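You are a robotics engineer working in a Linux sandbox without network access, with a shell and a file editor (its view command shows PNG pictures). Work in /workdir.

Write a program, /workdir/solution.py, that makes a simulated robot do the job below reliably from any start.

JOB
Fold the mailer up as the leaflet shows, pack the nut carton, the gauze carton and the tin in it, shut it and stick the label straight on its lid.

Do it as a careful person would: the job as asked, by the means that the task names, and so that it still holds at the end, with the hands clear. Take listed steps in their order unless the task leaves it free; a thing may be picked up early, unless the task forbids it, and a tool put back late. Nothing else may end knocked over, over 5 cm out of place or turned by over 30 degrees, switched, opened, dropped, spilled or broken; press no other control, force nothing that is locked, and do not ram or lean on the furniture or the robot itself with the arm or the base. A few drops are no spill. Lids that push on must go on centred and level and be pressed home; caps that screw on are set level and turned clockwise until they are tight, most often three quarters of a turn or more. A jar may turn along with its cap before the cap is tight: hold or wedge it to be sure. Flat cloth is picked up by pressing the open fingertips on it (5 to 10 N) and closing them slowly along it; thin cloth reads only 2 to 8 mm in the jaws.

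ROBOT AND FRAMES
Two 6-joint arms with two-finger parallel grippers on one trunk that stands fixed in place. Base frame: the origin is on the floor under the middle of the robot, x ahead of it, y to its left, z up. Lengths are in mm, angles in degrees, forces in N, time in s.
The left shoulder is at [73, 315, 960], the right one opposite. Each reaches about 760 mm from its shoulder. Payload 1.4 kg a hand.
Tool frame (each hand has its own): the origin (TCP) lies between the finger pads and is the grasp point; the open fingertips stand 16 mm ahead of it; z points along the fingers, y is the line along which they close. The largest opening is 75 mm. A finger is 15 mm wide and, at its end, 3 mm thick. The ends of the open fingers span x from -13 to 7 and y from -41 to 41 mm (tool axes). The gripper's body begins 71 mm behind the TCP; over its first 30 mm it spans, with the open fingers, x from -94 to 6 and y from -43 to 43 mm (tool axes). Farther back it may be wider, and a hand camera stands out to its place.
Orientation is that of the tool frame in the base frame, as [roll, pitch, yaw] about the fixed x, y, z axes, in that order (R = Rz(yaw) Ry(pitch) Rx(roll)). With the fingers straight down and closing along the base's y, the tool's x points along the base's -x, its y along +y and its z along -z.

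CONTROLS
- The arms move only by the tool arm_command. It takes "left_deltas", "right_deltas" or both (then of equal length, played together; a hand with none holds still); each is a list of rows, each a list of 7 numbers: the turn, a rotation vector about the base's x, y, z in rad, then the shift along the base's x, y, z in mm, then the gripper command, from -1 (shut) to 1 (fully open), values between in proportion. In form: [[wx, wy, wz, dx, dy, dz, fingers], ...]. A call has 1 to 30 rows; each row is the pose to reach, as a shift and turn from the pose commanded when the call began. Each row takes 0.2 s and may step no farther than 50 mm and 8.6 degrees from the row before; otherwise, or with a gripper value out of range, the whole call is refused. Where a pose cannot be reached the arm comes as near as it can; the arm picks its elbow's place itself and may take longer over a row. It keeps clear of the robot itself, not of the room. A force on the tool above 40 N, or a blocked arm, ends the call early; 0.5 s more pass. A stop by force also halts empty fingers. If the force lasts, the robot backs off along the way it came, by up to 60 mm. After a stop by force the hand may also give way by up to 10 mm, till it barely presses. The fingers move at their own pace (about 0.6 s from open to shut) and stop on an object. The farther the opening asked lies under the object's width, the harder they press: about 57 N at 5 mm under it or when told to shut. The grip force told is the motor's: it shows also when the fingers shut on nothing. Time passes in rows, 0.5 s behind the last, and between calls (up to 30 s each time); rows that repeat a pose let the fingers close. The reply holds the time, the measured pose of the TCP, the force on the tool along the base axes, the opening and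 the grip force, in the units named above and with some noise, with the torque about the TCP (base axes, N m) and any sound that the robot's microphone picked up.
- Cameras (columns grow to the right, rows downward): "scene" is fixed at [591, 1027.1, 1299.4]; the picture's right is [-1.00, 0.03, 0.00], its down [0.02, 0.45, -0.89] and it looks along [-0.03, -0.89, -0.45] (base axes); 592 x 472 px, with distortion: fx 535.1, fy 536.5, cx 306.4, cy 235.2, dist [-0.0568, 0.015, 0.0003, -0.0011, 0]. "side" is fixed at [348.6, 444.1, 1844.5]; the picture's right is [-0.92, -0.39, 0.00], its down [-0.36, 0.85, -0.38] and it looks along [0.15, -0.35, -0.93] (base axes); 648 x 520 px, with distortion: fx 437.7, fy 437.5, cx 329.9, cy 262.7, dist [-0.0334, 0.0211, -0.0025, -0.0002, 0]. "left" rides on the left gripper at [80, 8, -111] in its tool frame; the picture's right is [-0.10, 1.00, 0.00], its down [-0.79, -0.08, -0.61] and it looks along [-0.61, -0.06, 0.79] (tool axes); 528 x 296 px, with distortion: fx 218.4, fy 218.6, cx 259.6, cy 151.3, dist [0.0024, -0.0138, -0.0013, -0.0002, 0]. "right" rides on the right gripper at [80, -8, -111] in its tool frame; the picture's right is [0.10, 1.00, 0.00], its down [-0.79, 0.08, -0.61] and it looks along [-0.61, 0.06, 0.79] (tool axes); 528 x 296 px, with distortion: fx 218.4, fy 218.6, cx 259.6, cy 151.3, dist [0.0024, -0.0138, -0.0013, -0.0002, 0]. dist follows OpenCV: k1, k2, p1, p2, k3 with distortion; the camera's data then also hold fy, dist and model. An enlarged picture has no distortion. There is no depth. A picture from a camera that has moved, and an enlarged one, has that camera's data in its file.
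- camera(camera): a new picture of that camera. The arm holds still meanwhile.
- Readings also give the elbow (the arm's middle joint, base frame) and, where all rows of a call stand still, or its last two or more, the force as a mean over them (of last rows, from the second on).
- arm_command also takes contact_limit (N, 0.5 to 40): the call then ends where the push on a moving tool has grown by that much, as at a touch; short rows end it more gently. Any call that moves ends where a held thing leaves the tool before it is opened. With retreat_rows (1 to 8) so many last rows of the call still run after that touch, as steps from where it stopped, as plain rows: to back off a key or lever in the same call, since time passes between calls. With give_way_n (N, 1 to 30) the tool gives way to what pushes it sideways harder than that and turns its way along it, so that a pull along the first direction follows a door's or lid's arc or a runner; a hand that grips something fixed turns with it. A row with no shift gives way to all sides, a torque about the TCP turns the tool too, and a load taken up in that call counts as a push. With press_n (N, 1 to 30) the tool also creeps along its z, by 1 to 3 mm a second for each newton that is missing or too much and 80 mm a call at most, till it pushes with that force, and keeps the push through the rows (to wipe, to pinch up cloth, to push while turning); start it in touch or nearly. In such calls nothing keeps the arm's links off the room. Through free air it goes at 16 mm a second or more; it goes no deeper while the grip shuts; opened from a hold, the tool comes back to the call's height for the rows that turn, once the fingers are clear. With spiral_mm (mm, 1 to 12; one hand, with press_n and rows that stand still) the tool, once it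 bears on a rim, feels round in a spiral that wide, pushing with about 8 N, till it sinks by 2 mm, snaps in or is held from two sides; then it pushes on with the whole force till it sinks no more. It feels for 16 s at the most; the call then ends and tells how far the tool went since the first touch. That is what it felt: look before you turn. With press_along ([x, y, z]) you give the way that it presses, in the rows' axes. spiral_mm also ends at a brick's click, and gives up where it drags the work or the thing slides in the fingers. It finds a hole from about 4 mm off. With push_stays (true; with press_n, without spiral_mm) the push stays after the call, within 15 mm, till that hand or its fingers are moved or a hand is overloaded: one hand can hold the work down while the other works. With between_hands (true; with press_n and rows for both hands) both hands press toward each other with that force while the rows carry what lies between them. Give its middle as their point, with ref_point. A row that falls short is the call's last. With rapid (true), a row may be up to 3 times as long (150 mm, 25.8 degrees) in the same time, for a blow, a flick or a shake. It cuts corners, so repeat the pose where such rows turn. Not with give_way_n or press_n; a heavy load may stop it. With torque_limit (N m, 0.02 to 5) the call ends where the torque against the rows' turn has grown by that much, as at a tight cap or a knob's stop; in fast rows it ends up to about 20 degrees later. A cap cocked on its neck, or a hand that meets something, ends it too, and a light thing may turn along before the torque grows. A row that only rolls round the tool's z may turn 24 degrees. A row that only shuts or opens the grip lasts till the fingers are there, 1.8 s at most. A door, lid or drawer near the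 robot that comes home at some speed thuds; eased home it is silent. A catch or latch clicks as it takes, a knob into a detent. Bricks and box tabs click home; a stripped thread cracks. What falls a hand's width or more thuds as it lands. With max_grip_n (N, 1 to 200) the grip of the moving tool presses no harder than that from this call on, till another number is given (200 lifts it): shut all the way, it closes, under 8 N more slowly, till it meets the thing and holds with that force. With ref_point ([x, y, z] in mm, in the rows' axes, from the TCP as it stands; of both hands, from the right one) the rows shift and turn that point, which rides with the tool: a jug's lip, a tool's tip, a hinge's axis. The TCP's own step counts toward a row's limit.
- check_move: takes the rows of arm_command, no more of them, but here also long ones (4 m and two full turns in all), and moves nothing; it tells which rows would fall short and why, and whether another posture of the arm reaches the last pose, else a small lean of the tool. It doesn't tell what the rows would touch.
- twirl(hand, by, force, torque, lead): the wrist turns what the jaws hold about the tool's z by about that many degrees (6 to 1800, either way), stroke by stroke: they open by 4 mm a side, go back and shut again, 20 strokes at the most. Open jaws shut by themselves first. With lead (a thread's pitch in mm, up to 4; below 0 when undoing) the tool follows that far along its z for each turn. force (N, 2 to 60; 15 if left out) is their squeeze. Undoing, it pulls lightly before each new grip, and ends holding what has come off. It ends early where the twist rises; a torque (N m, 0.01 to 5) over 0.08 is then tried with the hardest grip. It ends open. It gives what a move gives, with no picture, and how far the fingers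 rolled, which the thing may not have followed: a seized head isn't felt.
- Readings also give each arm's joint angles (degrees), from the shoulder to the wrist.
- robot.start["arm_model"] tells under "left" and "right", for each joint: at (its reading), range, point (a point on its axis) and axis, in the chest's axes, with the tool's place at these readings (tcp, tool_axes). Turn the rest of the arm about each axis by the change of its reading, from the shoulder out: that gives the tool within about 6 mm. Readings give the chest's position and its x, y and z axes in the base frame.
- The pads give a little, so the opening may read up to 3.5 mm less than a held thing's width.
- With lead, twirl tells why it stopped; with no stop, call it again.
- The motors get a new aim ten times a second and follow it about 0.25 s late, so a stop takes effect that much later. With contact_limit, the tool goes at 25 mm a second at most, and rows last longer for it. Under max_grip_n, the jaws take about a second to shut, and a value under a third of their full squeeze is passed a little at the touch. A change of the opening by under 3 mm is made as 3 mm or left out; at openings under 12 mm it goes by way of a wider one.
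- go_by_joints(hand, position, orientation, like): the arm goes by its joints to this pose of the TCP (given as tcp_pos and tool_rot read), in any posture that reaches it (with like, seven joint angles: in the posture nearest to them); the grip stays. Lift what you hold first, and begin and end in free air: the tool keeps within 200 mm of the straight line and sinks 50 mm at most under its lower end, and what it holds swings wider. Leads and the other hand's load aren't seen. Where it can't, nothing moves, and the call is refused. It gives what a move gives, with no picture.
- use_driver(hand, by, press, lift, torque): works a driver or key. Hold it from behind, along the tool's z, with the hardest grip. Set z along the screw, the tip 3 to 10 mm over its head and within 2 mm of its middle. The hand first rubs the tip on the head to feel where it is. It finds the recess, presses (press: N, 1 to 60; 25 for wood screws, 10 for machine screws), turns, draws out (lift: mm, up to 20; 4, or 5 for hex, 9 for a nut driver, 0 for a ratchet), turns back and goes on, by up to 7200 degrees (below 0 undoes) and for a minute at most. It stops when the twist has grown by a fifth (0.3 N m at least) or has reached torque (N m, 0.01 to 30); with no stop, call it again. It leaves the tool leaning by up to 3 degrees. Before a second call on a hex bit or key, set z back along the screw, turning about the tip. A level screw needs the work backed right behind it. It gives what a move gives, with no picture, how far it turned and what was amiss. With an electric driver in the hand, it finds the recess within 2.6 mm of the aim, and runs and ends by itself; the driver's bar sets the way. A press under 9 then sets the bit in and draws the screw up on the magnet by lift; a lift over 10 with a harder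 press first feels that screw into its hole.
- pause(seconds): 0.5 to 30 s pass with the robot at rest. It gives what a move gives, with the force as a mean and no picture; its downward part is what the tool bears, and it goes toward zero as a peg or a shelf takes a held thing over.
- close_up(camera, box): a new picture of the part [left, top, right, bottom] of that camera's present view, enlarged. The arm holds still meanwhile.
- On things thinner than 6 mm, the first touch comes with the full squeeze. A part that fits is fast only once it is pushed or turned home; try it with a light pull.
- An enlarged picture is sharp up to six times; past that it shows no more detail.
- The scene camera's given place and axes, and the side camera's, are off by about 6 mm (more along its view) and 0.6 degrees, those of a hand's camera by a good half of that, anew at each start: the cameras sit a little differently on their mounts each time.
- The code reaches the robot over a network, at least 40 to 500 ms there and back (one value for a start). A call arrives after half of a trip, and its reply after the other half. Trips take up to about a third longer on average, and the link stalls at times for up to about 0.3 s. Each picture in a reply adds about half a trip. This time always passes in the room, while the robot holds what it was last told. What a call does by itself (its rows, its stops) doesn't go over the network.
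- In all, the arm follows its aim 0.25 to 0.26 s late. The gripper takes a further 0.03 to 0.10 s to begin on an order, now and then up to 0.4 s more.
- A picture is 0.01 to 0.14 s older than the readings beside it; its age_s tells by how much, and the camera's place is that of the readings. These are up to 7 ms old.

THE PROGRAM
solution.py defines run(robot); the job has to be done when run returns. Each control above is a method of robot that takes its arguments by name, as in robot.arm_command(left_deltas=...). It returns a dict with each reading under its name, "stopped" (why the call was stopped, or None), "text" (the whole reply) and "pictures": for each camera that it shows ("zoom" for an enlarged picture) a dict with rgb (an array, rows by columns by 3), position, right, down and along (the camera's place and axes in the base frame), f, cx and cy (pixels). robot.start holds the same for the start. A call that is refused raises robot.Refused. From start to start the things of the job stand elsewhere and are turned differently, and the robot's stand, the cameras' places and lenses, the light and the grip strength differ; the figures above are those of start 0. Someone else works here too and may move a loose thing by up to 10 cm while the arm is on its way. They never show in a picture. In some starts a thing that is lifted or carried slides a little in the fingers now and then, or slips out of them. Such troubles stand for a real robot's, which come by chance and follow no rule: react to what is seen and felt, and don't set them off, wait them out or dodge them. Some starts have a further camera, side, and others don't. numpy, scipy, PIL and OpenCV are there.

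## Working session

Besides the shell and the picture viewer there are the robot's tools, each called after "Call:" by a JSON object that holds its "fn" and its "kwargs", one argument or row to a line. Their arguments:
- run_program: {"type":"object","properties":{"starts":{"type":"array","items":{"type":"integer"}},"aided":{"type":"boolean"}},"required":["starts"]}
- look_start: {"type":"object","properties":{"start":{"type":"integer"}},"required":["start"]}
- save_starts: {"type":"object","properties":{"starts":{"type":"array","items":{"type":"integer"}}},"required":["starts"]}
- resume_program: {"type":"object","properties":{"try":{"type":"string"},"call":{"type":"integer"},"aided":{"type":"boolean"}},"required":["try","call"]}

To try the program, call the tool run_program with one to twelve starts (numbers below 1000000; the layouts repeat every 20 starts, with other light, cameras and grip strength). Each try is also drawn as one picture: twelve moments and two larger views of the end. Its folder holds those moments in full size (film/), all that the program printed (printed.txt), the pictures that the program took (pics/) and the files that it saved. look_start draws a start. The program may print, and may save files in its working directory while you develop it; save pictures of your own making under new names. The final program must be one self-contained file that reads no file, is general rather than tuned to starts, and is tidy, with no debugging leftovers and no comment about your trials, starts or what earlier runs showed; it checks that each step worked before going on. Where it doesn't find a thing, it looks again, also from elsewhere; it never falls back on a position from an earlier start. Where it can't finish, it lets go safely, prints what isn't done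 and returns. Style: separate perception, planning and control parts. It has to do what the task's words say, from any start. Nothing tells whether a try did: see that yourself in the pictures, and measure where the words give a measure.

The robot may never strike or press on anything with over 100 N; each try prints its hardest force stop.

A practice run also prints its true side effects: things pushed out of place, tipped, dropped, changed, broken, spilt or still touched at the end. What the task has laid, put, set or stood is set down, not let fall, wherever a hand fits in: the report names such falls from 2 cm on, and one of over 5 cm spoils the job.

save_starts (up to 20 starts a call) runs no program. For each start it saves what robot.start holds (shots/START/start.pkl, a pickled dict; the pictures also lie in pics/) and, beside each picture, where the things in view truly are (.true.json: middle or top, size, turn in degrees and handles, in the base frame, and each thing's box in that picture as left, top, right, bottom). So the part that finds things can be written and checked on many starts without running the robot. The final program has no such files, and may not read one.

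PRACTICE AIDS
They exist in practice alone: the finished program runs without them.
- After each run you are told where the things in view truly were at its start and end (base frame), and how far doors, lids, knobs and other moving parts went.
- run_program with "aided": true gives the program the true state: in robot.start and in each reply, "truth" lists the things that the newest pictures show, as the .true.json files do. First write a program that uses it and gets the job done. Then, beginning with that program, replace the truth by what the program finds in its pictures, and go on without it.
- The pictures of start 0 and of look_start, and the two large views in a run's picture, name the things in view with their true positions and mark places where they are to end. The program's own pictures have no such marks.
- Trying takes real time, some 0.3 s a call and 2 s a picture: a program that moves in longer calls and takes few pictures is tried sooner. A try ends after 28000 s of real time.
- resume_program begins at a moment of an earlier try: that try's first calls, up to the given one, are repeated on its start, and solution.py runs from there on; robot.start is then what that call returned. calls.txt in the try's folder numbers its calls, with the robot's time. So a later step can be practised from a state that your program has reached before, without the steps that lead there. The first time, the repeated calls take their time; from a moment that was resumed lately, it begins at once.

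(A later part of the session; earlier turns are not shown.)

```bash
cd /workdir && cat src/world.py
```

```text
HANDS = ('left', 'right')
TIP = vec(1.5, 0, 16)
TIP_CORNER = vec(6.0, 0, 15.7)
LINK_MASSES = ((1, 1.47, (0, 0, 130)), (2, 0.98, (120, 0, 54)), (3, 0.47, (60, 0, 55)), (4, 0.4, (0, 0, 0)),
               (5, 0.7, (70, 0, 0)))
MID_JOINTS = vec(35, 40, 85, 35, 90, 0)
STIFFNESS = vec(80, 80, 80, 10, 10, 10)


def small_move(p):
    """Pose from a rotation vector in degrees and a shift."""
    return frame(rot_of(np.radians(p[:3])), p[3:6])


def joint_axes(hand, frames):
    k = SIDE[hand]
    return np.array([-k * frames[0][:3, 2], frames[1][:3, 1], frames[2][:3, 1], frames[3][:3, 1],
                     k * frames[4][:3, 2], -k * frames[5][:3, 0]])


def joint_levers(hand, frames, point):
    """How a point that rides on the tool moves with each joint (mm per radian)."""
    return np.cross(joint_axes(hand, frames), point - np.array([F[:3, 3] for F in frames[:6]]))


def strain(hand, q, push):
    """How far (degrees) the soft joints' aims have to lie beyond them for the fingertips to push with this force."""
    frames = link_frames(hand, q)
    return np.degrees(joint_levers(hand, frames, apply(frames[6], TIP)) @ push / 1000 / STIFFNESS)


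def weight_torques(hand, q):
    frames, torque = link_frames(hand, q), np.zeros(6)
    for link, mass, centre in LINK_MASSES:
        torque[:link + 1] -= 9.81e-3 * mass * joint_levers(hand, frames, apply(frames[link], centre))[:link + 1, 2]
    return torque


class Posture:
    """What one arm reads: joint angles, the way each joint last moved, and the opening."""

    def __init__(self, hand, q, heading, gap):
        self.hand, self.q, self.heading, self.gap = hand, np.array(q, float), np.array(heading, float), gap
        self.weight = weight_torques(hand, self.q)

    def true_frames(self, p):
        """Link frames under the arm errors p: zero, gain, sag and play of the joints, the foot's seat, the wrist."""
        q = self.q + p[0:6] + p[6:12] * (self.q - MID_JOINTS) / 100 + p[12:18] * self.weight - p[18:24] * self.heading
        foot = frame(p=BASE[self.hand])
        seat = foot @ small_move(p[24:30]) @ inverse(foot)
        frames = [seat @ F for F in link_frames(self.hand, q)]
        stretch = p[36] * frames[1][:3, 2] + p[37] * frames[2][:3, 0] + p[38] * frames[3][:3, 0] + \
            p[39] * frames[2][:3, 1] + frames[6][:3, :3] @ p[40:43]
        frames[6][:3, 3] += stretch
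        return frames


ARM_MEAN = np.r_[np.zeros(12), 0, .03, .2, .3, .2, 0, .18, .08, .05, .03, .12, .05, np.zeros(19)]
ARM_SPREAD = np.r_[1, 1, 1, 1.8, 1.8, 2.5, [1.0] * 6, 0, .08, .15, .4, .6, 0, [.06] * 6, .3, .3, .1, 1.5, 1.5, 1.5,
                   .4, .4, .4, 2.5, 2.5, 3.5, [.7] * 4, .3, .3, .5] + 1e-4


def _neighbour(name, spot):
    """The panel that is creased to this one at a spot of its outline."""
    kin = [other for other in PANELS if PANELS[other][0] == name or PANELS[name][0] == other]
    return max(kin, key=lambda other: cv2.pointPolygonTest(np.float32(PANELS[other][3]), tuple(spot), True))


def _edge_samples():
    """Points along the panels' outlines: panel index, its neighbour's (its own at a cut edge), place in the flat
    blank, outward normal."""
    rows = []
    for index, (name, (_, _, _, outline, creased)) in enumerate(PANELS.items()):
        o = np.array(outline, float)
        turn = np.sign(cv2.contourArea(o.astype(np.float32), True))
        for i, (a, b) in enumerate(zip(o, np.roll(o, -1, 0))):
            length = np.linalg.norm(b - a)
            if length < 5 or (name.startswith('inner') and i in (3, 7)):
                continue
            mate = list(PANELS).index(_neighbour(name, (a + b) / 2)) if i in creased else index
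            n, t = int(length / (5 if mate == index else 8)) + 1, (b - a) / length
            rows += [(index, mate, *(a + (b - a) * (j + .5) / n), turn * t[1], -turn * t[0]) for j in range(n)]
    rows += [(0, 0, k * x, j * y, k * n, 0) for k in (-1, 1) for j in (-1, 1) for y in (21, 26, 31, 36)
             for x, n in ((78.7, 1), (83.4, -1))]
    rows = np.array(rows)
    return rows[:, 0].astype(int), rows[:, 1].astype(int), rows[:, 2:4], rows[:, 4:6]


EDGE_PANEL, EDGE_MATE, EDGE_POINT, EDGE_NORMAL = _edge_samples()
MAP_ORIGIN = vec(-340, -230)


def _outline_maps():
    """For each panel, the distance (mm, below zero within it) from its outline, on a millimetre grid."""
    maps = {}
    for name, panel in PANELS.items():
        mask = np.zeros((630, 680), np.uint8)
        cv2.fillPoly(mask, [np.round((np.array(panel[3]) - MAP_ORIGIN) * 16).astype(np.int32)], 1, shift=4)
        maps[name] = cv2.distanceTransform(1 - mask, cv2.DIST_L2, 5) - cv2.distanceTransform(mask, cv2.DIST_L2, 5)
    return maps


OUTLINE_MAPS = _outline_maps()


def off_outline(name, flat):
    cells = np.clip(np.round(flat[..., :2] - MAP_ORIGIN), 0, (679, 629)).astype(int)
    return OUTLINE_MAPS[name][cells[..., 1], cells[..., 0]]


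def carried_by(crease):
    """The panels that turn with a crease."""
    out = [crease]
    for name in CREASES:
        if PANELS[name][0] in out:
            out.append(name)
    return out


CARRIES = np.array([[name in carried_by(crease) for name in PANELS] for crease in CREASES])
ANGLES = {'tilt': 3, **{name: 6 + i for i, name in enumerate(CREASES)}}


class World:
    """Running estimate (a Kalman filter) of the mailer's place and folds and of the errors of arms and cameras."""

    def __init__(self):
        parts = [('place', np.zeros(6), [30, 30, .05, .02, .02, 10]), ('folds', np.zeros(16), np.full(16, .05))]
        parts += [(hand, ARM_MEAN, ARM_SPREAD) for hand in HANDS]
        parts += [(camera, np.zeros(6), [.6, .6, .6, 6, 6, 10]) for camera in ('scene', 'side')]
        self.at, self.palettes, n = {}, {}, 0
        for name, mean, _ in parts:
            self.at[name] = np.arange(n, n + len(mean))
            n += len(mean)
        self.x = np.concatenate([p[1] for p in parts])
        self.cov = np.diag(np.concatenate([p[2] for p in parts]) ** 2.0)

    @property
    def base(self):
        x, y, z, _, roll, yaw = self.x[:6]
        return flat_frame(x, y, yaw, TABLE + z) @ small_move([0, roll, 0, 0, 0, 0])

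    @property
    def ground(self):
        """The mailer's frame, laid flat on the table."""
        return flat_frame(self.x[0], self.x[1], self.x[5])

    @property
    def folds(self):
        return {name: self.x[index] for name, index in ANGLES.items()}

    def panels(self, **folds):
        return panel_frames(self.base, {**self.folds, **folds})

    def tool(self, posture):
        return posture.true_frames(self.x[self.at[posture.hand]])[-1]

    def _forget(self, index, value, spread):
        self.cov[index, :] = self.cov[:, index] = 0
        self.cov[index, index] = spread ** 2
        if value is not None:
            self.x[index] = value

    def expect(self, crease, angle=None, spread=10.0):
        self._forget(ANGLES[crease], angle, spread)

    def doubt(self, crease):
        i = ANGLES[crease]
        return np.sqrt(self.cov[i, i])

    def may_have_slid(self, mm, degrees, to=None):
        if to is not None:
            self.x[[0, 1, 5]] = to[0, 3], to[1, 3], yaw_of(to)
        self.cov[[0, 1, 5], [0, 1, 5]] += vec(mm, mm, degrees) ** 2

    def camera_pose(self, view, p=None):
        p = self.x[self.at[view.camera]] if p is None else p
        if view.camera in HANDS:
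            return view.postures[view.camera].true_frames(p)[-1] @ view.mount @ small_move(p[30:36])
        return view.given @ small_move(p)

    def adopt(self, view):
        """Give a view its camera's true pose and colours, as far as they are known."""
        view.pose = self.camera_pose(view)
        view.mask = self.robot_mask(view)
        if view.camera in self.palettes:
            view.develop(*self.palettes[view.camera])
        return view

    def _camera_slopes(self, view):
        """How the camera moves in its own axes with each of its error terms."""
        p = self.x[self.at[view.camera]]
        back = inverse(self.camera_pose(view, p))
        steps = [back @ self.camera_pose(view, p + 1e-3 * e) for e in np.eye(len(p))]
        return np.array([np.r_[np.degrees([D[2, 1], D[0, 2], D[1, 0]]), D[:3, 3]] for D in steps]).T / 1e-3

    def robot_mask(self, view):
        """The pixels in which the robot's arms may stand."""
        mask = np.zeros(view.rgb.shape[:2], np.uint8)
        back = inverse(view.pose)
        for hand, posture in view.postures.items():
            frames = posture.true_frames(self.x[self.at[hand]])
            solids = [apply(frames[6], s) for s in hand_solids(hand, posture.gap)]
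            if hand == view.camera:
                solids, slack = solids[:-2], 1.5
            else:
                solids += [apply(frames[link], s) for link, s in ARM_SOLIDS] + [BASE[hand] + s for s in FOOT_SOLIDS]
                slack = 4.0
            for solid in solids:
                depth = apply(back, solid)[:, 2]
                if depth.max() > 20:
                    hull = cv2.convexHull(np.round(view.project(solid)).astype(np.int32))
                    cv2.fillConvexPoly(mask, hull, 1)
                    cv2.polylines(mask, [hull], True, 1, 1 + int(2 * slack * view.f[0] / max(depth.mean(), 60)))
        return mask

    def edges_in(self, view, frames, which=slice(None)):
        """The edge samples on the faces turned to the camera: points, pixels, normals in the picture,
        width of the dark cut face in pixels, and whether nothing hides them."""
        eye = view.pose[:3, 3]
        panel = EDGE_PANEL[which]
        F, mate = np.array([frames[name] for name in PANELS])[[panel, EDGE_MATE[which]]]
        creased = panel != EDGE_MATE[which]
        sharp = ~creased | ((F[:, :3, 2] * mate[:, :3, 2]).sum(1) < 0.75)
        points = np.einsum('nij,nj->ni', F[:, :3, :2], EDGE_POINT[which]) + F[:, :3, 3]
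        out = np.einsum('nij,nj->ni', F[:, :3, :2], EDGE_NORMAL[which])
        face = F[:, :3, 2]
        height = ((eye - points) * face).sum(1) - CARD / 2
        points = points + face * CARD * (height > 0)[:, None] + out * (creased * np.where(height > 0, -1.7, 1))[:, None]
        face = face * np.sign(height)[:, None]
        pixels, ahead, beyond, under = view.project(np.array([points, points + np.cross(face, out), points + out,
                                                              points - CARD * face]))
        along = ahead - pixels
        normals = np.column_stack([along[:, 1], -along[:, 0]]) / (np.linalg.norm(along, axis=1)[:, None] + 1e-9)
        normals *= np.sign(((beyond - pixels) * normals).sum(1))[:, None]
        distance = np.linalg.norm(eye - points, axis=1)
        seen = view.inside(pixels, 4) & ((points - eye) @ view.pose[:3, 2] > 25) & (np.abs(height) > 0.08 * distance)
        seen &= sharp & (sample(view.mask, pixels) == 0)
        for index, name in enumerate(PANELS):
            back = inverse(frames[name])
            p, e = apply(back, points), apply(back, eye)
            for level in (0.3, CARD - 0.3):
                t = (level - p[:, 2]) / (e[2] - p[:, 2] + 1e-9)
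                hit = off_outline(name, p + t[:, None] * (e - p)) < 1.0
                seen &= ~(hit & (t * distance > 1.5) & (t < 1) & (panel != index))
        return points, pixels, normals, ((under - pixels) * normals).sum(1) * ~creased, seen

    def _slopes(self, view, frames, points, normals, panel):
        """How far each edge sample moves along its normal with the mailer's terms, and with the camera's pose."""
        here = view.project(points)
        pull = np.column_stack([((view.project(points + .01 * e) - here) * normals).sum(1) / .01 for e in np.eye(3)])
        degree = np.pi / 180
        turn = np.cross(points - self.base[:3, 3], pull) * degree
        pivot, axis = crease_line(frames, 'back')
        columns = [pull, -np.cross(points - pivot, pull) @ axis[:, None] * degree, turn @ self.ground[:3, 1:3]]
        for crease, carried in zip(CREASES, CARRIES):
            pivot, axis = crease_line(frames, crease)
            columns.append((np.cross(points - pivot, pull) @ axis * degree * carried[panel])[:, None])
        R = view.pose[:3, :3]
        return np.hstack(columns), -np.hstack([np.cross(points - view.pose[:3, 3], pull) @ R * degree, pull @ R])

    def observe(self, views, rounds=7, afresh=False):
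        """Fit the model's edges to the pictures; afresh, these take the place of all earlier ones. Returns, for each
        panel, how many samples were found of how many should have been seen."""
        n = len(self.x)
        wobble = np.concatenate([[.08] * 3 + [.35] * 3 if v.camera in HANDS else [.004] * 3 + [.05] * 3 for v in views])
        prior = np.zeros((n + len(wobble),) * 2)
        prior[:n, :n], prior[n:, n:] = self.cov, np.diag(wobble ** 2)
        start = np.r_[self.x, np.zeros(len(wobble))]
        state, cov, firm = start.copy(), prior, np.linalg.inv(prior)
        if afresh:
            blank = World()
            start[22:n], firm[:n, :n] = blank.x[22:], np.linalg.inv(blank.cov)
        slopes = [self._camera_slopes(v) for v in views]
        for step in range(rounds):
            frames, batches = self.panels(), []
            counts = np.zeros((len(PANELS), 2), int)
            for k, view in enumerate(views):
                own = np.arange(n + 6 * k, n + 6 * k + 6)
                view.pose = self.camera_pose(view) @ small_move(state[own])
                if step % 3 == 0:
                    view.mask = self.robot_mask(view)
                points, pixels, normals, cut, seen = self.edges_in(view, frames)
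                if not seen.any():
                    continue
                J = np.zeros((seen.sum(), len(state)))
                J[:, :22], J[:, own] = self._slopes(view, frames, points[seen], normals[seen], EDGE_PANEL[seen])
                J[:, self.at[view.camera]] = J[:, own] @ slopes[k]
                scale = view.f[0] / np.linalg.norm(points[seen] - view.pose[:3, 3], axis=1)
                noise = np.hypot(0.45, 0.4 * scale)
                unsure = np.sqrt(((J @ (prior * 0.2 ** step + (cov if step else 0))) * J).sum(1))
                window = np.hypot(unsure, noise)
                offset, found = find_edges(view, pixels[seen], normals[seen], cut[seen], window)
                np.add.at(counts, EDGE_PANEL[seen], np.column_stack([found & (np.abs(offset) < 2 * noise), found | True]))
                batches.append((J[found], offset[found], noise[found], window[found]))
            if not batches:
                break
            J, offset, noise, window = (np.concatenate(b) for b in zip(*batches))
            change = np.zeros(len(state))
            for narrow in (2.0, 1.2, 0.8, 0.6):
                width = np.maximum(narrow * window, 1.5 * noise)
                weight = 1 / (1 + ((offset - J @ change) / width) ** 2) ** 2 / (noise ** 2 + (0.5 * window) ** 2)
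                cov = np.linalg.inv(firm + J.T @ (J * weight[:, None]))
                change = cov @ (J.T @ (weight * offset) - firm @ (state - start))
            state += change
            self.x = state[:n].copy()
        self.cov = (cov[:n, :n] + cov[:n, :n].T) / 2
        return dict(zip(PANELS, counts))

    def _update(self, H, surprise, noise):
        """Take in a measurement, unless it is too unlikely. Returns whether it was taken."""
        S = H @ self.cov @ H.T + np.eye(len(H)) * noise ** 2
        if surprise @ np.linalg.solve(S, surprise) > 10 * len(H):
            return False
        gain = self.cov @ H.T @ np.linalg.inv(S)
        self.x, self.cov = self.x + gain @ surprise, self.cov - gain @ S @ gain.T
        return True

    def observe_spots(self, view, spots, pixels, noise):
        """Take in that these spots of the flat blank show at these pixels."""
        view.pose, frames, points = self.camera_pose(view), self.panels(), np.repeat(apply(self.base, spots), 2, 0)
        H, normals = np.zeros((len(points), len(self.x))), np.tile(np.eye(2), (len(spots), 1))
        H[:, :22], by_pose = self._slopes(view, frames, points, normals, np.zeros(len(points), int))
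        H[:, self.at[view.camera]] = by_pose @ self._camera_slopes(view)
        self._update(H, (pixels - view.project(points[::2])).ravel(), noise)

    def observe_fingertips(self, view):
        """Find the hand camera's seat from where its picture shows the fingertips. Returns how many it found."""
        hand = view.camera
        gap, terms = view.postures[hand].gap, self.at[hand][30:36]
        corners = [TIP_CORNER + (0, y, 0) for y in ([0] if gap < 2 else [-gap / 2 - 1, gap / 2 + 1])]
        found = 0
        for corner in corners:
            def pixel(p, point=corner):
                return view.project(point, view.mount @ small_move(p))
            here = pixel(self.x[terms])
            seen = find_fingertip(view, here, unit(here - pixel(self.x[terms], corner - (0, 0, 5))))
            if seen is None:
                continue
            H = np.zeros((2, len(self.x)))
            H[:, terms] = np.array([(pixel(self.x[terms] + .01 * e) - here) / .01 for e in np.eye(6)]).T
            found += self._update(H, seen - here, view.f[0] / 800)
        return found


def find_fingertip(view, guess, ahead):
    """The end of the dark finger that points along `ahead` near the pixel `guess`, against a light ground."""
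    step = view.f[0] / 146 / 5
    across = vec(ahead[1], -ahead[0])
    a, b = np.mgrid[-60:61, -60:61] * step
    patch = sample(view.rgb, guess + a[..., None] * ahead + b[..., None] * across).astype(np.float32).mean(2)
    patch = cv2.GaussianBlur(patch, (0, 0), 0.8)
    dark, light = np.percentile(patch, 3), np.percentile(patch, 60)
    count, labels = cv2.connectedComponents((patch < (dark + light) / 2).astype(np.uint8))
    roots = labels[0][labels[0] > 0]
    if light - dark < 30 or not len(roots):
        return None
    rows, columns = np.nonzero(labels == np.bincount(roots).argmax())
    end = rows > rows.max() - 8
    if rows.max() > 115 or np.ptp(columns[end]) > 35:
        return None
    return guess + ((rows.max() - 60) * ahead + (columns[end].mean() - 60) * across) * step


def edge_strength(view, pixels, normals, cut, offsets):
    """How much the picture looks like a card edge at these offsets along each sample's normal."""
    at = pixels[:, None] + normals[:, None] * offsets[..., None]
    along = np.column_stack([normals[:, 1], -normals[:, 0]])[:, None] * 1.5
    slope = sum(sample(view.slope_x, at + k * along) * normals[:, None, :1] +
                sample(view.slope_y, at + k * along) * normals[:, None, 1:] for k in (-1, 0, 1)) / 3
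    darker, greyer = -slope[..., 0], np.maximum(-slope[..., 1], 0)
    lit = sample(view.colour, at - 2 * normals[:, None])[..., 0] > 0.8
    strength = np.where((cut > 0.8)[:, None] & lit, np.maximum(darker, 0), np.maximum(darker, -0.6 * darker) + greyer)
    return strength * (view.inside(at) & (sample(view.mask, at) == 0))


def find_edges(view, pixels, normals, cut, window):
    """For each sample, the offset of the likeliest edge within about three windows, and whether there is one."""
    reach = np.clip(3 * window, 2.5, 45)
    half = int(np.clip(reach.max(), 10, 45))
    offsets = reach[:, None] * np.linspace(-1, 1, 2 * half + 1)
    strength = edge_strength(view, pixels, normals, cut, offsets)
    card = sample(view.card, pixels[:, None] + normals[:, None] * (offsets - 2.5)[..., None])
    peak = (strength[:, 1:-1] >= strength[:, :-2]) & (strength[:, 1:-1] > strength[:, 2:])
    peak &= (strength[:, :-2] > 0) & (strength[:, 2:] > 0) & (strength[:, 1:-1] > 0.018)
    merit = (np.tanh(strength / 0.08) * (0.15 + card) * np.exp(-1.5 * (offsets / reach[:, None]) ** 2))[:, 1:-1] * peak
    rows, best = np.arange(len(pixels)), merit.argmax(1) + 1
    a, b, c = strength[rows, best - 1], strength[rows, best], strength[rows, best + 1]
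    shift = 0.5 * (a - c) / np.minimum(a - 2 * b + c, -1e-9)
    return offsets[rows, best] + np.clip(shift, -1, 1) * reach / half, merit.max(1) > 0
```

```bash
cd /workdir && cat src/ctl.py src/dev.py
```

```text
DEAD_UP, DEAD_DOWN = vec(.33, 1.28, .72, .75, .72, .55), vec(.33, 1.4, 1.1, .75, .72, .55)


def read_pose(reply, hand):
    return frame(Rotation.from_euler('xyz', reply[hand + '_tool_rot'], degrees=True).as_matrix(), reply[hand + '_tcp_pos'])


def row_between(start, end, gap):
    return np.r_[rotvec_of(end[:3, :3] @ start[:3, :3].T), end[:3, 3] - start[:3, 3], np.clip(gap / 37.5 - 1, -1, 1)].tolist()


def lead(heading):
    """How far a joint's aim has to run ahead of it to overcome its friction."""
    return heading * np.where(heading > 0, DEAD_UP, DEAD_DOWN)


class Rig:
    """Drives the soft arms to true poses, and takes pictures."""

    def __init__(self, robot, world):
        self.robot, self.world, self.reply = robot, world, robot.start
        self.aimed = {h: read_pose(self.reply, h) for h in HANDS}
        self.heading = {h: np.zeros(6) for h in HANDS}
        self.gap = {h: min(75.0, self.reply[h + '_finger_gap']) for h in HANDS}
        self.push = {h: np.zeros(3) for h in HANDS}
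        self.sounds, self.adrift = [], set()
        for hand in HANDS:
            MOUNTS[hand] = inverse(self.aimed[hand]) @ View(robot.start['pictures'][hand]).given
        self.cameras = {name: View(p, name, self.postures()) for name, p in robot.start['pictures'].items()}
        self.goal = {h: self.tool(h) for h in HANDS}

    def joints(self, hand):
        q = joints_for(hand, read_pose(self.reply, hand))
        coarse = np.delete(np.array(self.reply[hand + '_joint angles'], float), 2)
        return coarse if q is None or np.abs(q - coarse).max() > 0.5 else (q + coarse) / 2

    def posture(self, hand):
        return Posture(hand, self.joints(hand), self.heading[hand], max(0.0, self.reply[hand + '_finger_gap']))

    def postures(self):
        return {h: self.posture(h) for h in HANDS}

    def tool(self, hand):
        return self.world.tool(self.posture(hand))

    def tip(self, hand):
        return apply(self.tool(hand), TIP)

    def force(self, hand):
        return np.array(self.reply.get(hand + '_mean force', self.reply[hand + '_ft_force']), float)

    def met_nothing(self, hand):
        """Whether the pushing fingertips have run ahead of their goal as they do in free air."""
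        push = self.push[hand]
        return (self.tip(hand) - apply(self.goal[hand], TIP)) @ push > 2.2 * push @ push

    def opening(self, hand):
        return self.reply[hand + '_finger_gap']

    def _joints_to_read(self, hand, pose, heading, error):
        """The joint readings at which the tool truly has this pose; error is the last known read-to-true step."""
        for _ in range(2):
            read = pose @ inverse(error)
            q = joints_for(hand, read)
            if q is None:
                raise Failed(f'the {hand} arm cannot reach {np.round(pose[:3, 3])}')
            error = inverse(read) @ self.world.tool(Posture(hand, q, heading, 0))
        exact = joints_for(hand, pose @ inverse(error))
        return q if exact is None else exact, error

    def _aims(self, hand, goals):
        """Poses to command for these goals, ahead of them by the joints' friction and the push; with the headings."""
        last, heading, out = self.joints(hand), self.heading[hand].copy(), []
        error = inverse(link_frames(hand, last)[-1]) @ self.tool(hand)
        play = self.world.x[self.world.at[hand]][18:24]
        for goal in goals:
            q, error = self._joints_to_read(hand, goal.pose, heading, error)
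            turned = np.where(np.abs(q - last) > 0.12, np.sign(q - last), heading)
            q += (turned - heading) * play
            last = np.where((q - last) * turned > 0, q, last)
            heading = turned
            aim = np.clip(q + lead(heading) + strain(hand, q, goal.push), LIMITS[:, 0] + .7, LIMITS[:, 1] - .7)
            out.append((link_frames(hand, aim)[-1], goal.gap, heading))
        return out

    def _resample(self, paths, speed, turn):
        """Cut the hands' paths, which have equally many goals, into rows of at most this length and turn."""
        rows = {h: [] for h in paths}
        last = {h: Goal(self.goal[h], self.gap[h], self.push[h]) for h in paths}
        for i in range(max(map(len, paths.values()))):
            ends = {h: p[min(i, len(p) - 1)] for h, p in paths.items()}
            ends = {h: g if isinstance(g, Goal) else Goal(g) for h, g in ends.items()}
            parts = 1 + int(max(max(*np.divide(apart(last[h].pose, ends[h].pose), (speed, turn)),
                                    np.linalg.norm(ends[h].push - last[h].push) / 2) for h in paths))
            for h, b in ends.items():
                a = last[h]
                gap = a.gap if b.gap is None else b.gap
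                rows[h] += [Goal(blend(a.pose, b.pose, s), a.gap + s * (gap - a.gap), a.push + s * (b.push - a.push))
                            for s in np.arange(1, parts + 1) / parts]
                last[h] = rows[h][-1]
        return rows

    def _send(self, aims, **options):
        """Play rows of (pose, opening, heading). A call also ends where card gives in the fingers or a single row is
        out of reach; the rows then go on."""
        mishaps = 0
        while any(aims.values()):
            steps = {h: [] for h in aims}
            for row in zip(*aims.values()):
                before = [steps[h][-1][0] if steps[h] else self.aimed[h] for h in aims]
                parts = 1 + int(max(max(np.divide(apart(A, end[0]), (48, 8.3))) for A, end in zip(before, row)))
                for h, A, (B, *rest) in zip(aims, before, row):
                    steps[h] += [(blend(A, B, (k + 1) / parts), *rest) for k in range(parts)]
            rows = {h + '_deltas': [row_between(self.aimed[h], P, gap) for P, gap, _ in steps[h][:30]] for h in aims}
            self.reply = self.robot.arm_command(**rows, **options)
            self.after_call()
            text, stopped = self.reply['text'], self.reply['stopped']
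            short = {h for h in steps if h + ' hand out of reach' in text}
            ended = re.search(r'row (\d+)', text) if stopped or short else None
            done = int(ended[1]) if ended else 30
            aims = {h: todo[done:] or todo[-1:] * bool(stopped) for h, todo in steps.items()}
            for h, todo in steps.items():
                self.aimed[h], self.gap[h], self.heading[h] = todo[:max(1, done - (h in short))][-1]
            self.adrift |= short
            if stopped:
                for h in HANDS:
                    aims.setdefault(h, [(self.aimed[h], self.gap[h], self.heading[h])] * max(map(len, aims.values())))
                    self.aimed[h] = read_pose(self.reply, h)
            mishaps += 1 if 'left the tool' in text else 9 * bool(stopped) + 2 * len(short)
            if mishaps > 8:
                for h in HANDS if stopped else short:
                    self.goal[h], self.push[h] = self.tool(h), np.zeros(3)
                    self.adrift.add(h)
                raise Failed(stopped or 'a pose is out of reach')

    def after_call(self):
        for line in self.reply['text'].splitlines():
            if line.startswith('heard:'):
                self.sounds += [sound.strip() for sound in line[6:].split(',')]

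    def move(self, paths, speed=25.0, turn=6.0, dwell=1, **options):
        """Lead one hand or both through goals (or bare poses). Speed and turn are per row."""
        rows = self._resample(paths, speed, turn)
        aims = {h: self._aims(h, r) for h, r in rows.items()}
        for h, r in rows.items():
            self.goal[h], self.push[h] = r[-1].pose, r[-1].push
        self._send({h: a + a[-1:] * dwell for h, a in aims.items()}, **options)

    def grip(self, hand, gap, force=200):
        """Move only the fingers. Returns the opening at which they end."""
        self._send({hand: [(self.aimed[hand], gap, self.heading[hand])] * (8 if gap == 0 else 3)}, max_grip_n=force)
        return self.opening(hand)

    def regain(self, hand):
        """After a call that ended early the commanded pose is unsure: in free air, command it anew. Returns whether
        that was needed."""
        aim = joints_for(hand, self.aimed[hand])
        if hand not in self.adrift and aim is not None and np.abs(aim - self.joints(hand)).max() < 2.5:
            return False
        pose = read_pose(self.reply, hand)
        try:
            self.reply = self.robot.go_by_joints(
                hand=hand, position=pose[:3, 3].tolist(),
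                orientation=Rotation.from_matrix(pose[:3, :3]).as_euler('xyz', degrees=True).tolist())
        except self.robot.Refused:
            return False
        self.aimed[hand], self.goal[hand] = pose, self.tool(hand)
        self.adrift.discard(hand)
        return True

    def wait(self, seconds):
        self.reply = self.robot.pause(seconds=seconds)
        self.after_call()

    def settle(self, hand, within=1.0, tries=4):
        """In free air, nudge the joints until the fingertip is this near its goal. Returns how near it is."""
        for attempt in range(tries + 1):
            miss = np.linalg.norm(self.tip(hand) - apply(self.goal[hand], TIP))
            if miss <= within or attempt == tries:
                return miss
            now, heading = self.joints(hand), self.heading[hand]
            frames = link_frames(hand, now)
            q, _ = self._joints_to_read(hand, self.goal[hand], heading, inverse(frames[6]) @ self.tool(hand))
            levers = np.radians(joint_levers(hand, frames, apply(frames[6], TIP))).T
            wanted, best = apply(self.goal[hand], TIP) - self.tip(hand), None
            for flips in np.ndindex(2, 1, 2, 2, 2, 1):
                way = np.where(flips, -1, 1) * np.where(heading == 0, 1, heading)
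                A = np.vstack([levers, np.eye(6) * 0.6]) * way
                size, cost = nnls(A, np.r_[wanted, 0.6 * (q - now)])
                cost += 0.35 * sum(flips)
                if best is None or cost < best[0]:
                    best = cost, way, size * way
            _, way, change = best
            play = self.world.x[self.world.at[hand]][18:24]
            aim = np.where(way == heading, joints_for(hand, self.aimed[hand]), now + lead(way) + 2 * play * way) + change
            aim = np.clip(aim, LIMITS[:, 0] + .7, LIMITS[:, 1] - .7)
            self._send({hand: [(link_frames(hand, aim)[-1], self.gap[hand], way)] * 2})

    def picture(self, camera, around=None):
        """A new view; with points to keep in it, an enlarged one."""
        if around is None:
            picture = self.robot.camera(camera=camera)['pictures'][camera]
        else:
            whole = self.cameras[camera]
            whole.postures = self.postures()
            pixels = whole.project(around, self.world.camera_pose(whole))
            low = np.clip(pixels.min(0) - 4, 0, whole.size - 40)
            high = np.clip(pixels.max(0) + 4, low + 40, whole.size)
            picture = self.robot.close_up(camera=camera, box=[int(v) for v in (*low, *high)])['pictures']['zoom']
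        return self.world.adopt(View(picture, camera, self.postures()))


# ---- development helpers (not in the final program)
import pickle, base64, zlib, time
np.set_printoptions(suppress=True, precision=1, linewidth=200)
SHORT={'front wall':'front','back wall':'back','lid':'lid','tuck flap':'tuck'}
for _s,_t in (('left','L'),('right','R')):
    for _a,_b in (('front ear','front_ear'),('back ear','back_ear'),('outer wall','outer'),('wall top','top'),('inner wall','inner'),('lid wing','wing')): SHORT[_s+' '+_a]=_b+_t
def abbr(n): return n.replace('front_ear','fe').replace('back_ear','be').replace('outer','o').replace('inner','i').replace('wing','w').replace('top','t').replace('front','F').replace('back','B')
class DevRig(Rig):
    told={};known={};shots=[];truth={};fresh={};log=[];ncall=0
    def after_call(s):
        Rig.after_call(s)
        for l in s.reply['text'].split('\n'):
            if l and not l.startswith(('left_','right_','time','chest')) and 'allow a turn' not in l and 'so far' not in l: print('   !',l.replace('approached as far as the arm can','').replace('; the commanded pose is now the measured one','')[:130]);DevRig.ncall+=1;assert s.ncall<16,'too many warnings'
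        s.note(s.reply)
        if 0: pickle.dump({h:(s.joints(h),joints_for(h,s.aimed[h]),s.heading[h],s.force(h),s.reply[h+'_torque'],s.push[h]) for h in HANDS if h not in s.adrift},f)
    def picture(s,camera,around=None):
        R=s.robot
        class Spy:
            def __getattr__(_,n):
                def f(**k): o=getattr(R,n)(**k);s.note(o,True);return o
                return f
        s.robot=Spy()
        try: return Rig.picture(s,camera,around)
        finally: s.robot=R
    def note(s,r,more=False):
        if not more: DevRig.fresh={};DevRig.named=set()
        for t in r.get('truth',[]):
            o=s.truth.get(t['name']);s.named.add(t['name'])
            if o and not t['name'].startswith('mailer ') and o['centre'][2]==t['centre'][2] and np.linalg.norm(np.subtract(o['centre'],t['centre']))>(25 if t['name']=='mailer' else 4): print('   moved',t['name'],o['centre'],t['centre'],o['yaw'],t['yaw'])
            s.truth[t['name']]=t
            if 'now' in t: DevRig.fresh[SHORT[t['name'][7:]]]=DevRig.known[SHORT[t['name'][7:]]]=t['now']
    def say(s,tag,hands=HANDS):
        Mi=inverse(s.world.ground);t=f"{tag:8s}"
        for h in hands:
            part=foremost(s.goal[h][:3,:3],-UP,s.gap[h]);p=apply(Mi@s.tool(h),part);c=apply(Mi@s.goal[h],part)
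            t+=f" {h[0]}{p} e{c-p} F{(Mi[:3,:3]@s.force(h)).round()}"
        m=s.truth.get('mailer')
        if m: t+=f" M{apply(Mi,m['centre']).round()} {wrap(m['yaw']-s.world.x[5]):.0f} {m['tilt']} "+' '.join(f'{abbr(n)}={a:.0f}' for n,a in s.fresh.items() if abs(a-s.told.get(n,0))>1.5);s.told.update({n:a for n,a in s.fresh.items() if abs(a-s.told.get(n,0))>1.5})
        print(' '.join(t.split()).replace('[ ','['))
    def keep(s,v,overlay=False,tag=''):
        im=v.rgb.copy()
        if overlay:
            _,px,_,_,seen=s.world.edges_in(v,s.world.panels())
            for p in px[seen]: cv2.circle(im,(int(round(p[0])),int(round(p[1]))),1,(255,0,0),-1)
        k=min(400/im.shape[1],300/im.shape[0]);im=cv2.resize(im,None,fx=k,fy=k,interpolation=cv2.INTER_AREA)
        o=np.zeros((300,400,3),np.uint8);o[:im.shape[0],:im.shape[1]]=im[:300,:400];cv2.putText(o,f'{len(s.shots)} {tag}',(3,14),0,.5,(255,255,0));s.shots.append(o)
        ims=s.shots[(len(s.shots)-1)//16*16:];ims=ims+[o*0]*(-len(ims)%4)
        cv2.imwrite(f'mont{(len(s.shots)-1)//16}.jpg',np.vstack([np.hstack(ims[i:i+4]) for i in range(0,len(ims),4)])[...,::-1])
    def snap(s,cam='scene',at=(0,0,60),w=200,tag=''):
        if cam in HANDS: v=s.picture(cam)
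        else:
            c=apply(s.world.ground,at);R=s.cameras[cam].pose[:3,:3]
            v=s.picture(cam,[c+w*(R[:,0]+.75*R[:,1])*k for k in (-1,1)])
        s.keep(v,tag=tag);s.record([v],tag);return v
    def record(s,views,tag):
        d=dict(tag=tag,pal=s.world.palettes,truth=dict(s.truth),x=s.world.x.copy(),cov=s.world.cov.astype(float),fresh=dict(s.fresh),mailer=s.truth.get('mailer'),mounts=MOUNTS,
          views=[dict(camera=v.camera,post={h:(p.q,p.heading,p.gap) for h,p in v.postures.items()},pic=dict(rgb=cv2.imencode('.png',v.rgb)[1],right=v.given[:3,0],down=v.given[:3,1],along=v.given[:3,2],position=v.given[:3,3],f=v.f[0],fy=v.f[1],cx=v.centre[0],cy=v.centre[1],dist=v.dist)) for v in views])
        with open('views.pkl','ab') as f: pickle.dump(d,f)
    def checkpoint(s,name,extra=None):
        s.reply=s.robot.pause(seconds=0.5);s.note(s.reply)
        d={k:getattr(s,k) for k in [*s.__dict__,'truth','told'] if k not in ('robot','world','reply','cameras','wait')}
        cams={n:dict(rgb=v.rgb.shape,right=v.given[:3,0],down=v.given[:3,1],along=v.given[:3,2],position=v.given[:3,3],f=v.f[0],fy=v.f[1],cx=v.centre[0],cy=v.centre[1],dist=v.dist) for n,v in s.cameras.items()}
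        pickle.dump(dict(rig=d,world=s.world.__dict__,cams=cams,mounts=MOUNTS,extra=extra),open(f'ck_{name}_{s.reply["time_s"]}.pkl','wb'))
def restore(robot,blob):
    d=pickle.loads(zlib.decompress(base64.b64decode(blob)))
    w=World();w.__dict__.update(d['world']);MOUNTS.update(d['mounts'])
    r=DevRig.__new__(DevRig);r.__dict__.update(d['rig']);r.robot=robot;r.world=w;r.reply=robot.start;r.note(robot.start)
    r.cameras={n:View(dict(c,rgb=np.zeros(c['rgb'],np.uint8)),n,r.postures()) for n,c in d['cams'].items()}
    r.extra=d['extra'];r.__dict__.setdefault('adrift',set())
    return w,r
def at(w,p,R,tip=TIP): return w.ground@frame(R,np.asarray(p,float)-R@tip)
class DevJob(Job):
    off=vec(0,0);dyaw=0;aided=True;nlook=0;last=''
    def trace(s,tag,hand): s.rig.say(tag,[hand])
    def survey(s):
        views,tips=Job.survey(s);s.rig.record(views+tips,'survey');w=s.world;m=s.rig.truth.get('mailer')
        if m: s.off=w.x[:2]-m['centre'][:2];s.dyaw=wrap(w.x[5]-m['yaw']);s.map_table(views[:8])
        print('off',s.off,round(s.dyaw,1),'sd',np.sqrt(np.diag(w.cov))[[0,1,5]],'edge',s.table_edge,'leaflet',s.planner.solids.get('leaflet',np.zeros((1,1)))[:,0].min().round())
    def true_pose(s,n):
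        t=s.rig.truth[n];return flat_frame(*(t['centre'][:2]+s.off),t['yaw']+90*(n=='nut carton'),LABEL_LEVEL if n=='label' else TABLE+BOARD)
    def find_things(s,views): s.found={n:s.true_pose(n) for n in (*ITEMS,'label')}
    def locate(s,hand,n):
        p=s.found[n][:3,3];b=np.degrees(np.arctan2(*(p-BASE[hand])[1::-1]))
        s.travel(hand,s.plan(hand,viewing(hand,p,b,62,250))[0])
        s.rig.record([s.rig.picture(hand,p+block(-80,80,-80,80,0,20))],'locate '+n);return s.true_pose(n)
    packed=()
    def pack(s,h,n,p): Job.pack(s,h,n,p);s.packed=(*s.packed,n)
    def is_packed(s,n): return n in s.packed
    def see(s,views):
        r,w=s.rig,s.world;m=r.truth['mailer'];got=dict(r.fresh);s.nlook+=1
        r.record(views,f'look{s.nlook}');r.say(f'look{s.nlook}',[])
        if 'mailer' in r.named:
            d=54.1*(1-np.cos(np.radians(m['tilt'])))*rot(UP,m['yaw'])[:2,1]
            w.x[[0,1,5]]=*(m['centre'][:2]+s.off-d),m['yaw']+s.dyaw;got['tilt']=m['tilt']
        w.may_have_slid(1,1)
        for k,v in got.items(): w.expect(k,v,1)
        n=sum(w.observe(views,4).values());print('   saw',w.x[[0,1,5]],n,' '.join(f'{abbr(n)}={a:.0f}' for n,a in w.folds.items() if n in got and abs(a-got[n])>3))
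        r.keep(views[0],True,str(s.nlook))
    def items(s):
        if 'tin' not in s.rig.truth: return
        w,r=s.world,s.rig
        print('   things',[(n[:3],apply(inverse(w.ground),r.truth[n]['centre']+vec(*s.off,0)).round().tolist(),round(wrap(r.truth[n]['yaw']-w.x[5],180))) for n in (*ITEMS,'label') if n in r.truth])
    def go(s,first='survey',last=None):
        names=[f.__name__ for f in Job.STEPS]
        for n in names[names.index(first):]:
            if n!=first: s.ck(n)
            print('==',n,f'{time.time()-T0:.0f}s cpu {time.process_time():.0f}s');getattr(s,n)()
            if n in('pack_items','stick_label'): s.items()
            if n==last: break
    def ck(s,n): s.rig.checkpoint(n,dict(job={k:v for k,v in s.__dict__.items() if k not in('rig','world','planner')},solids=s.planner.solids,laden=s.planner.laden))
def resumed(robot):
    w,r=restore(robot,CK);j=DevJob(r);j.__dict__.update(r.extra['job']);j.planner.laden=r.extra['laden']
    for n,v in r.extra['solids'].items(): j.planner.avoid(n,v)
    return j
def fresh(robot):
    r=DevRig(robot,World());r.note(robot.start);return DevJob(r)
T0=time.time();_print=print;TAIL=[]
def print(*a,**k):
    with open('log.txt','a') as f: _print(*a,**k,file=f)
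    if LOUD: _print(*a,**k)
LOUD=__name__=='lib'
_choose=Planner.choose
def _why(s,hand,options,path,arms=np.zeros((0,3)),**k):
    try: return _choose(s,hand,options,path,arms,**k)
    except Failed as e:
        if isinstance(path,list):
            print('  ',e,len(path));k=int(str(e).split()[-4])
            for st in path[max(0,k-1):k+1]:
                A=inverse(s.world.ground)@_why(s,hand,options,st,arms)[1][0].pose;print('   alone z',A[:3,2],'x',A[:3,0],apply(A,TIP))
            raise
        rows=[];E=np.zeros((0,3));rooms={}
        for o in [options[i] for i in s.random.permutation(len(options))[:400]]:
            row=[]
            for g in path(*o[1:]):
                q=joints_for(hand,g.pose);key=str((g.folds,g.touch))
                if key not in rooms: rooms[key]=s.room(g.folds,g.touch)
                row.append([-99,0,0,0] if q is None else [s.joint_room(hand,q,g.push),s.clearance(hand,q,g.gap,E,E),s.clearance(hand,q,g.gap,rooms[key],E),s.clearance(hand,q,g.gap,E,arms)])
            if not row: continue
            row=np.array(row);rows.append((np.minimum(row.min(0),0)[[0,2,3]].sum(),row,path(*o[1:])))
        for sc,row,gs in sorted(rows,key=lambda r:-r[0])[:2]:
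            g=gs[row[:,0].argmin()];A=inverse(s.world.ground)@g.pose
            print('  why',hand,'z',A[:3,2],'x',A[:3,0],'[joint,self,room,arms]',row.min(0).round(),'at',row.argmin(0),'of',len(row),'q',joints_for(hand,g.pose))
            g=gs[row[:,2].argmin()];d={n:hand_shape(hand,round(g.gap)).distances(g.pose,s.mailer_cloud(g.folds,[n]))-HAND_MARGINS for n in PANELS if n not in g.touch}
            print('     gap',round(g.gap),{n:(int(v.argmin()),round(v.min())) for n,v in d.items() if v.min()<2})
        raise
Planner.choose=_why

def guarded(f):
    def g(robot):
        import traceback
        try: f(robot)
        except Exception as e:
            for p in {print,_print}: p('EXC',repr(e),*[f'{t.name}:{t.lineno}' for t in traceback.extract_tb(e.__traceback__)][3:])
    return g
def load(f):
    o=[];f=open(f,'rb')
    while 1:
        try:o.append(pickle.load(f))
        except EOFError: return o
def reload(d):
    MOUNTS.update(d['mounts']);w=World();w.x,w.cov=d['x'].copy(),d['cov'].copy()
    vs=[View(dict(v['pic'],rgb=cv2.imdecode(v['pic']['rgb'],1)),v['camera'],{h:Posture(h,*p) for h,p in v['post'].items()}) for v in d['views']]
    w.palettes=dict(d.get('pal',{}))
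    for v in vs: w.adopt(v)
    return w,vs
def sheet(ims,name='/tmp/m.jpg',cols=3,size=(528,296)):
    ims=[cv2.resize(i,size,interpolation=cv2.INTER_AREA) for i in ims];ims+=[ims[0]*0]*(-len(ims)%cols)
    cv2.imwrite(name,np.vstack([np.hstack(ims[i:i+cols]) for i in range(0,len(ims),cols)])[...,::-1])
```

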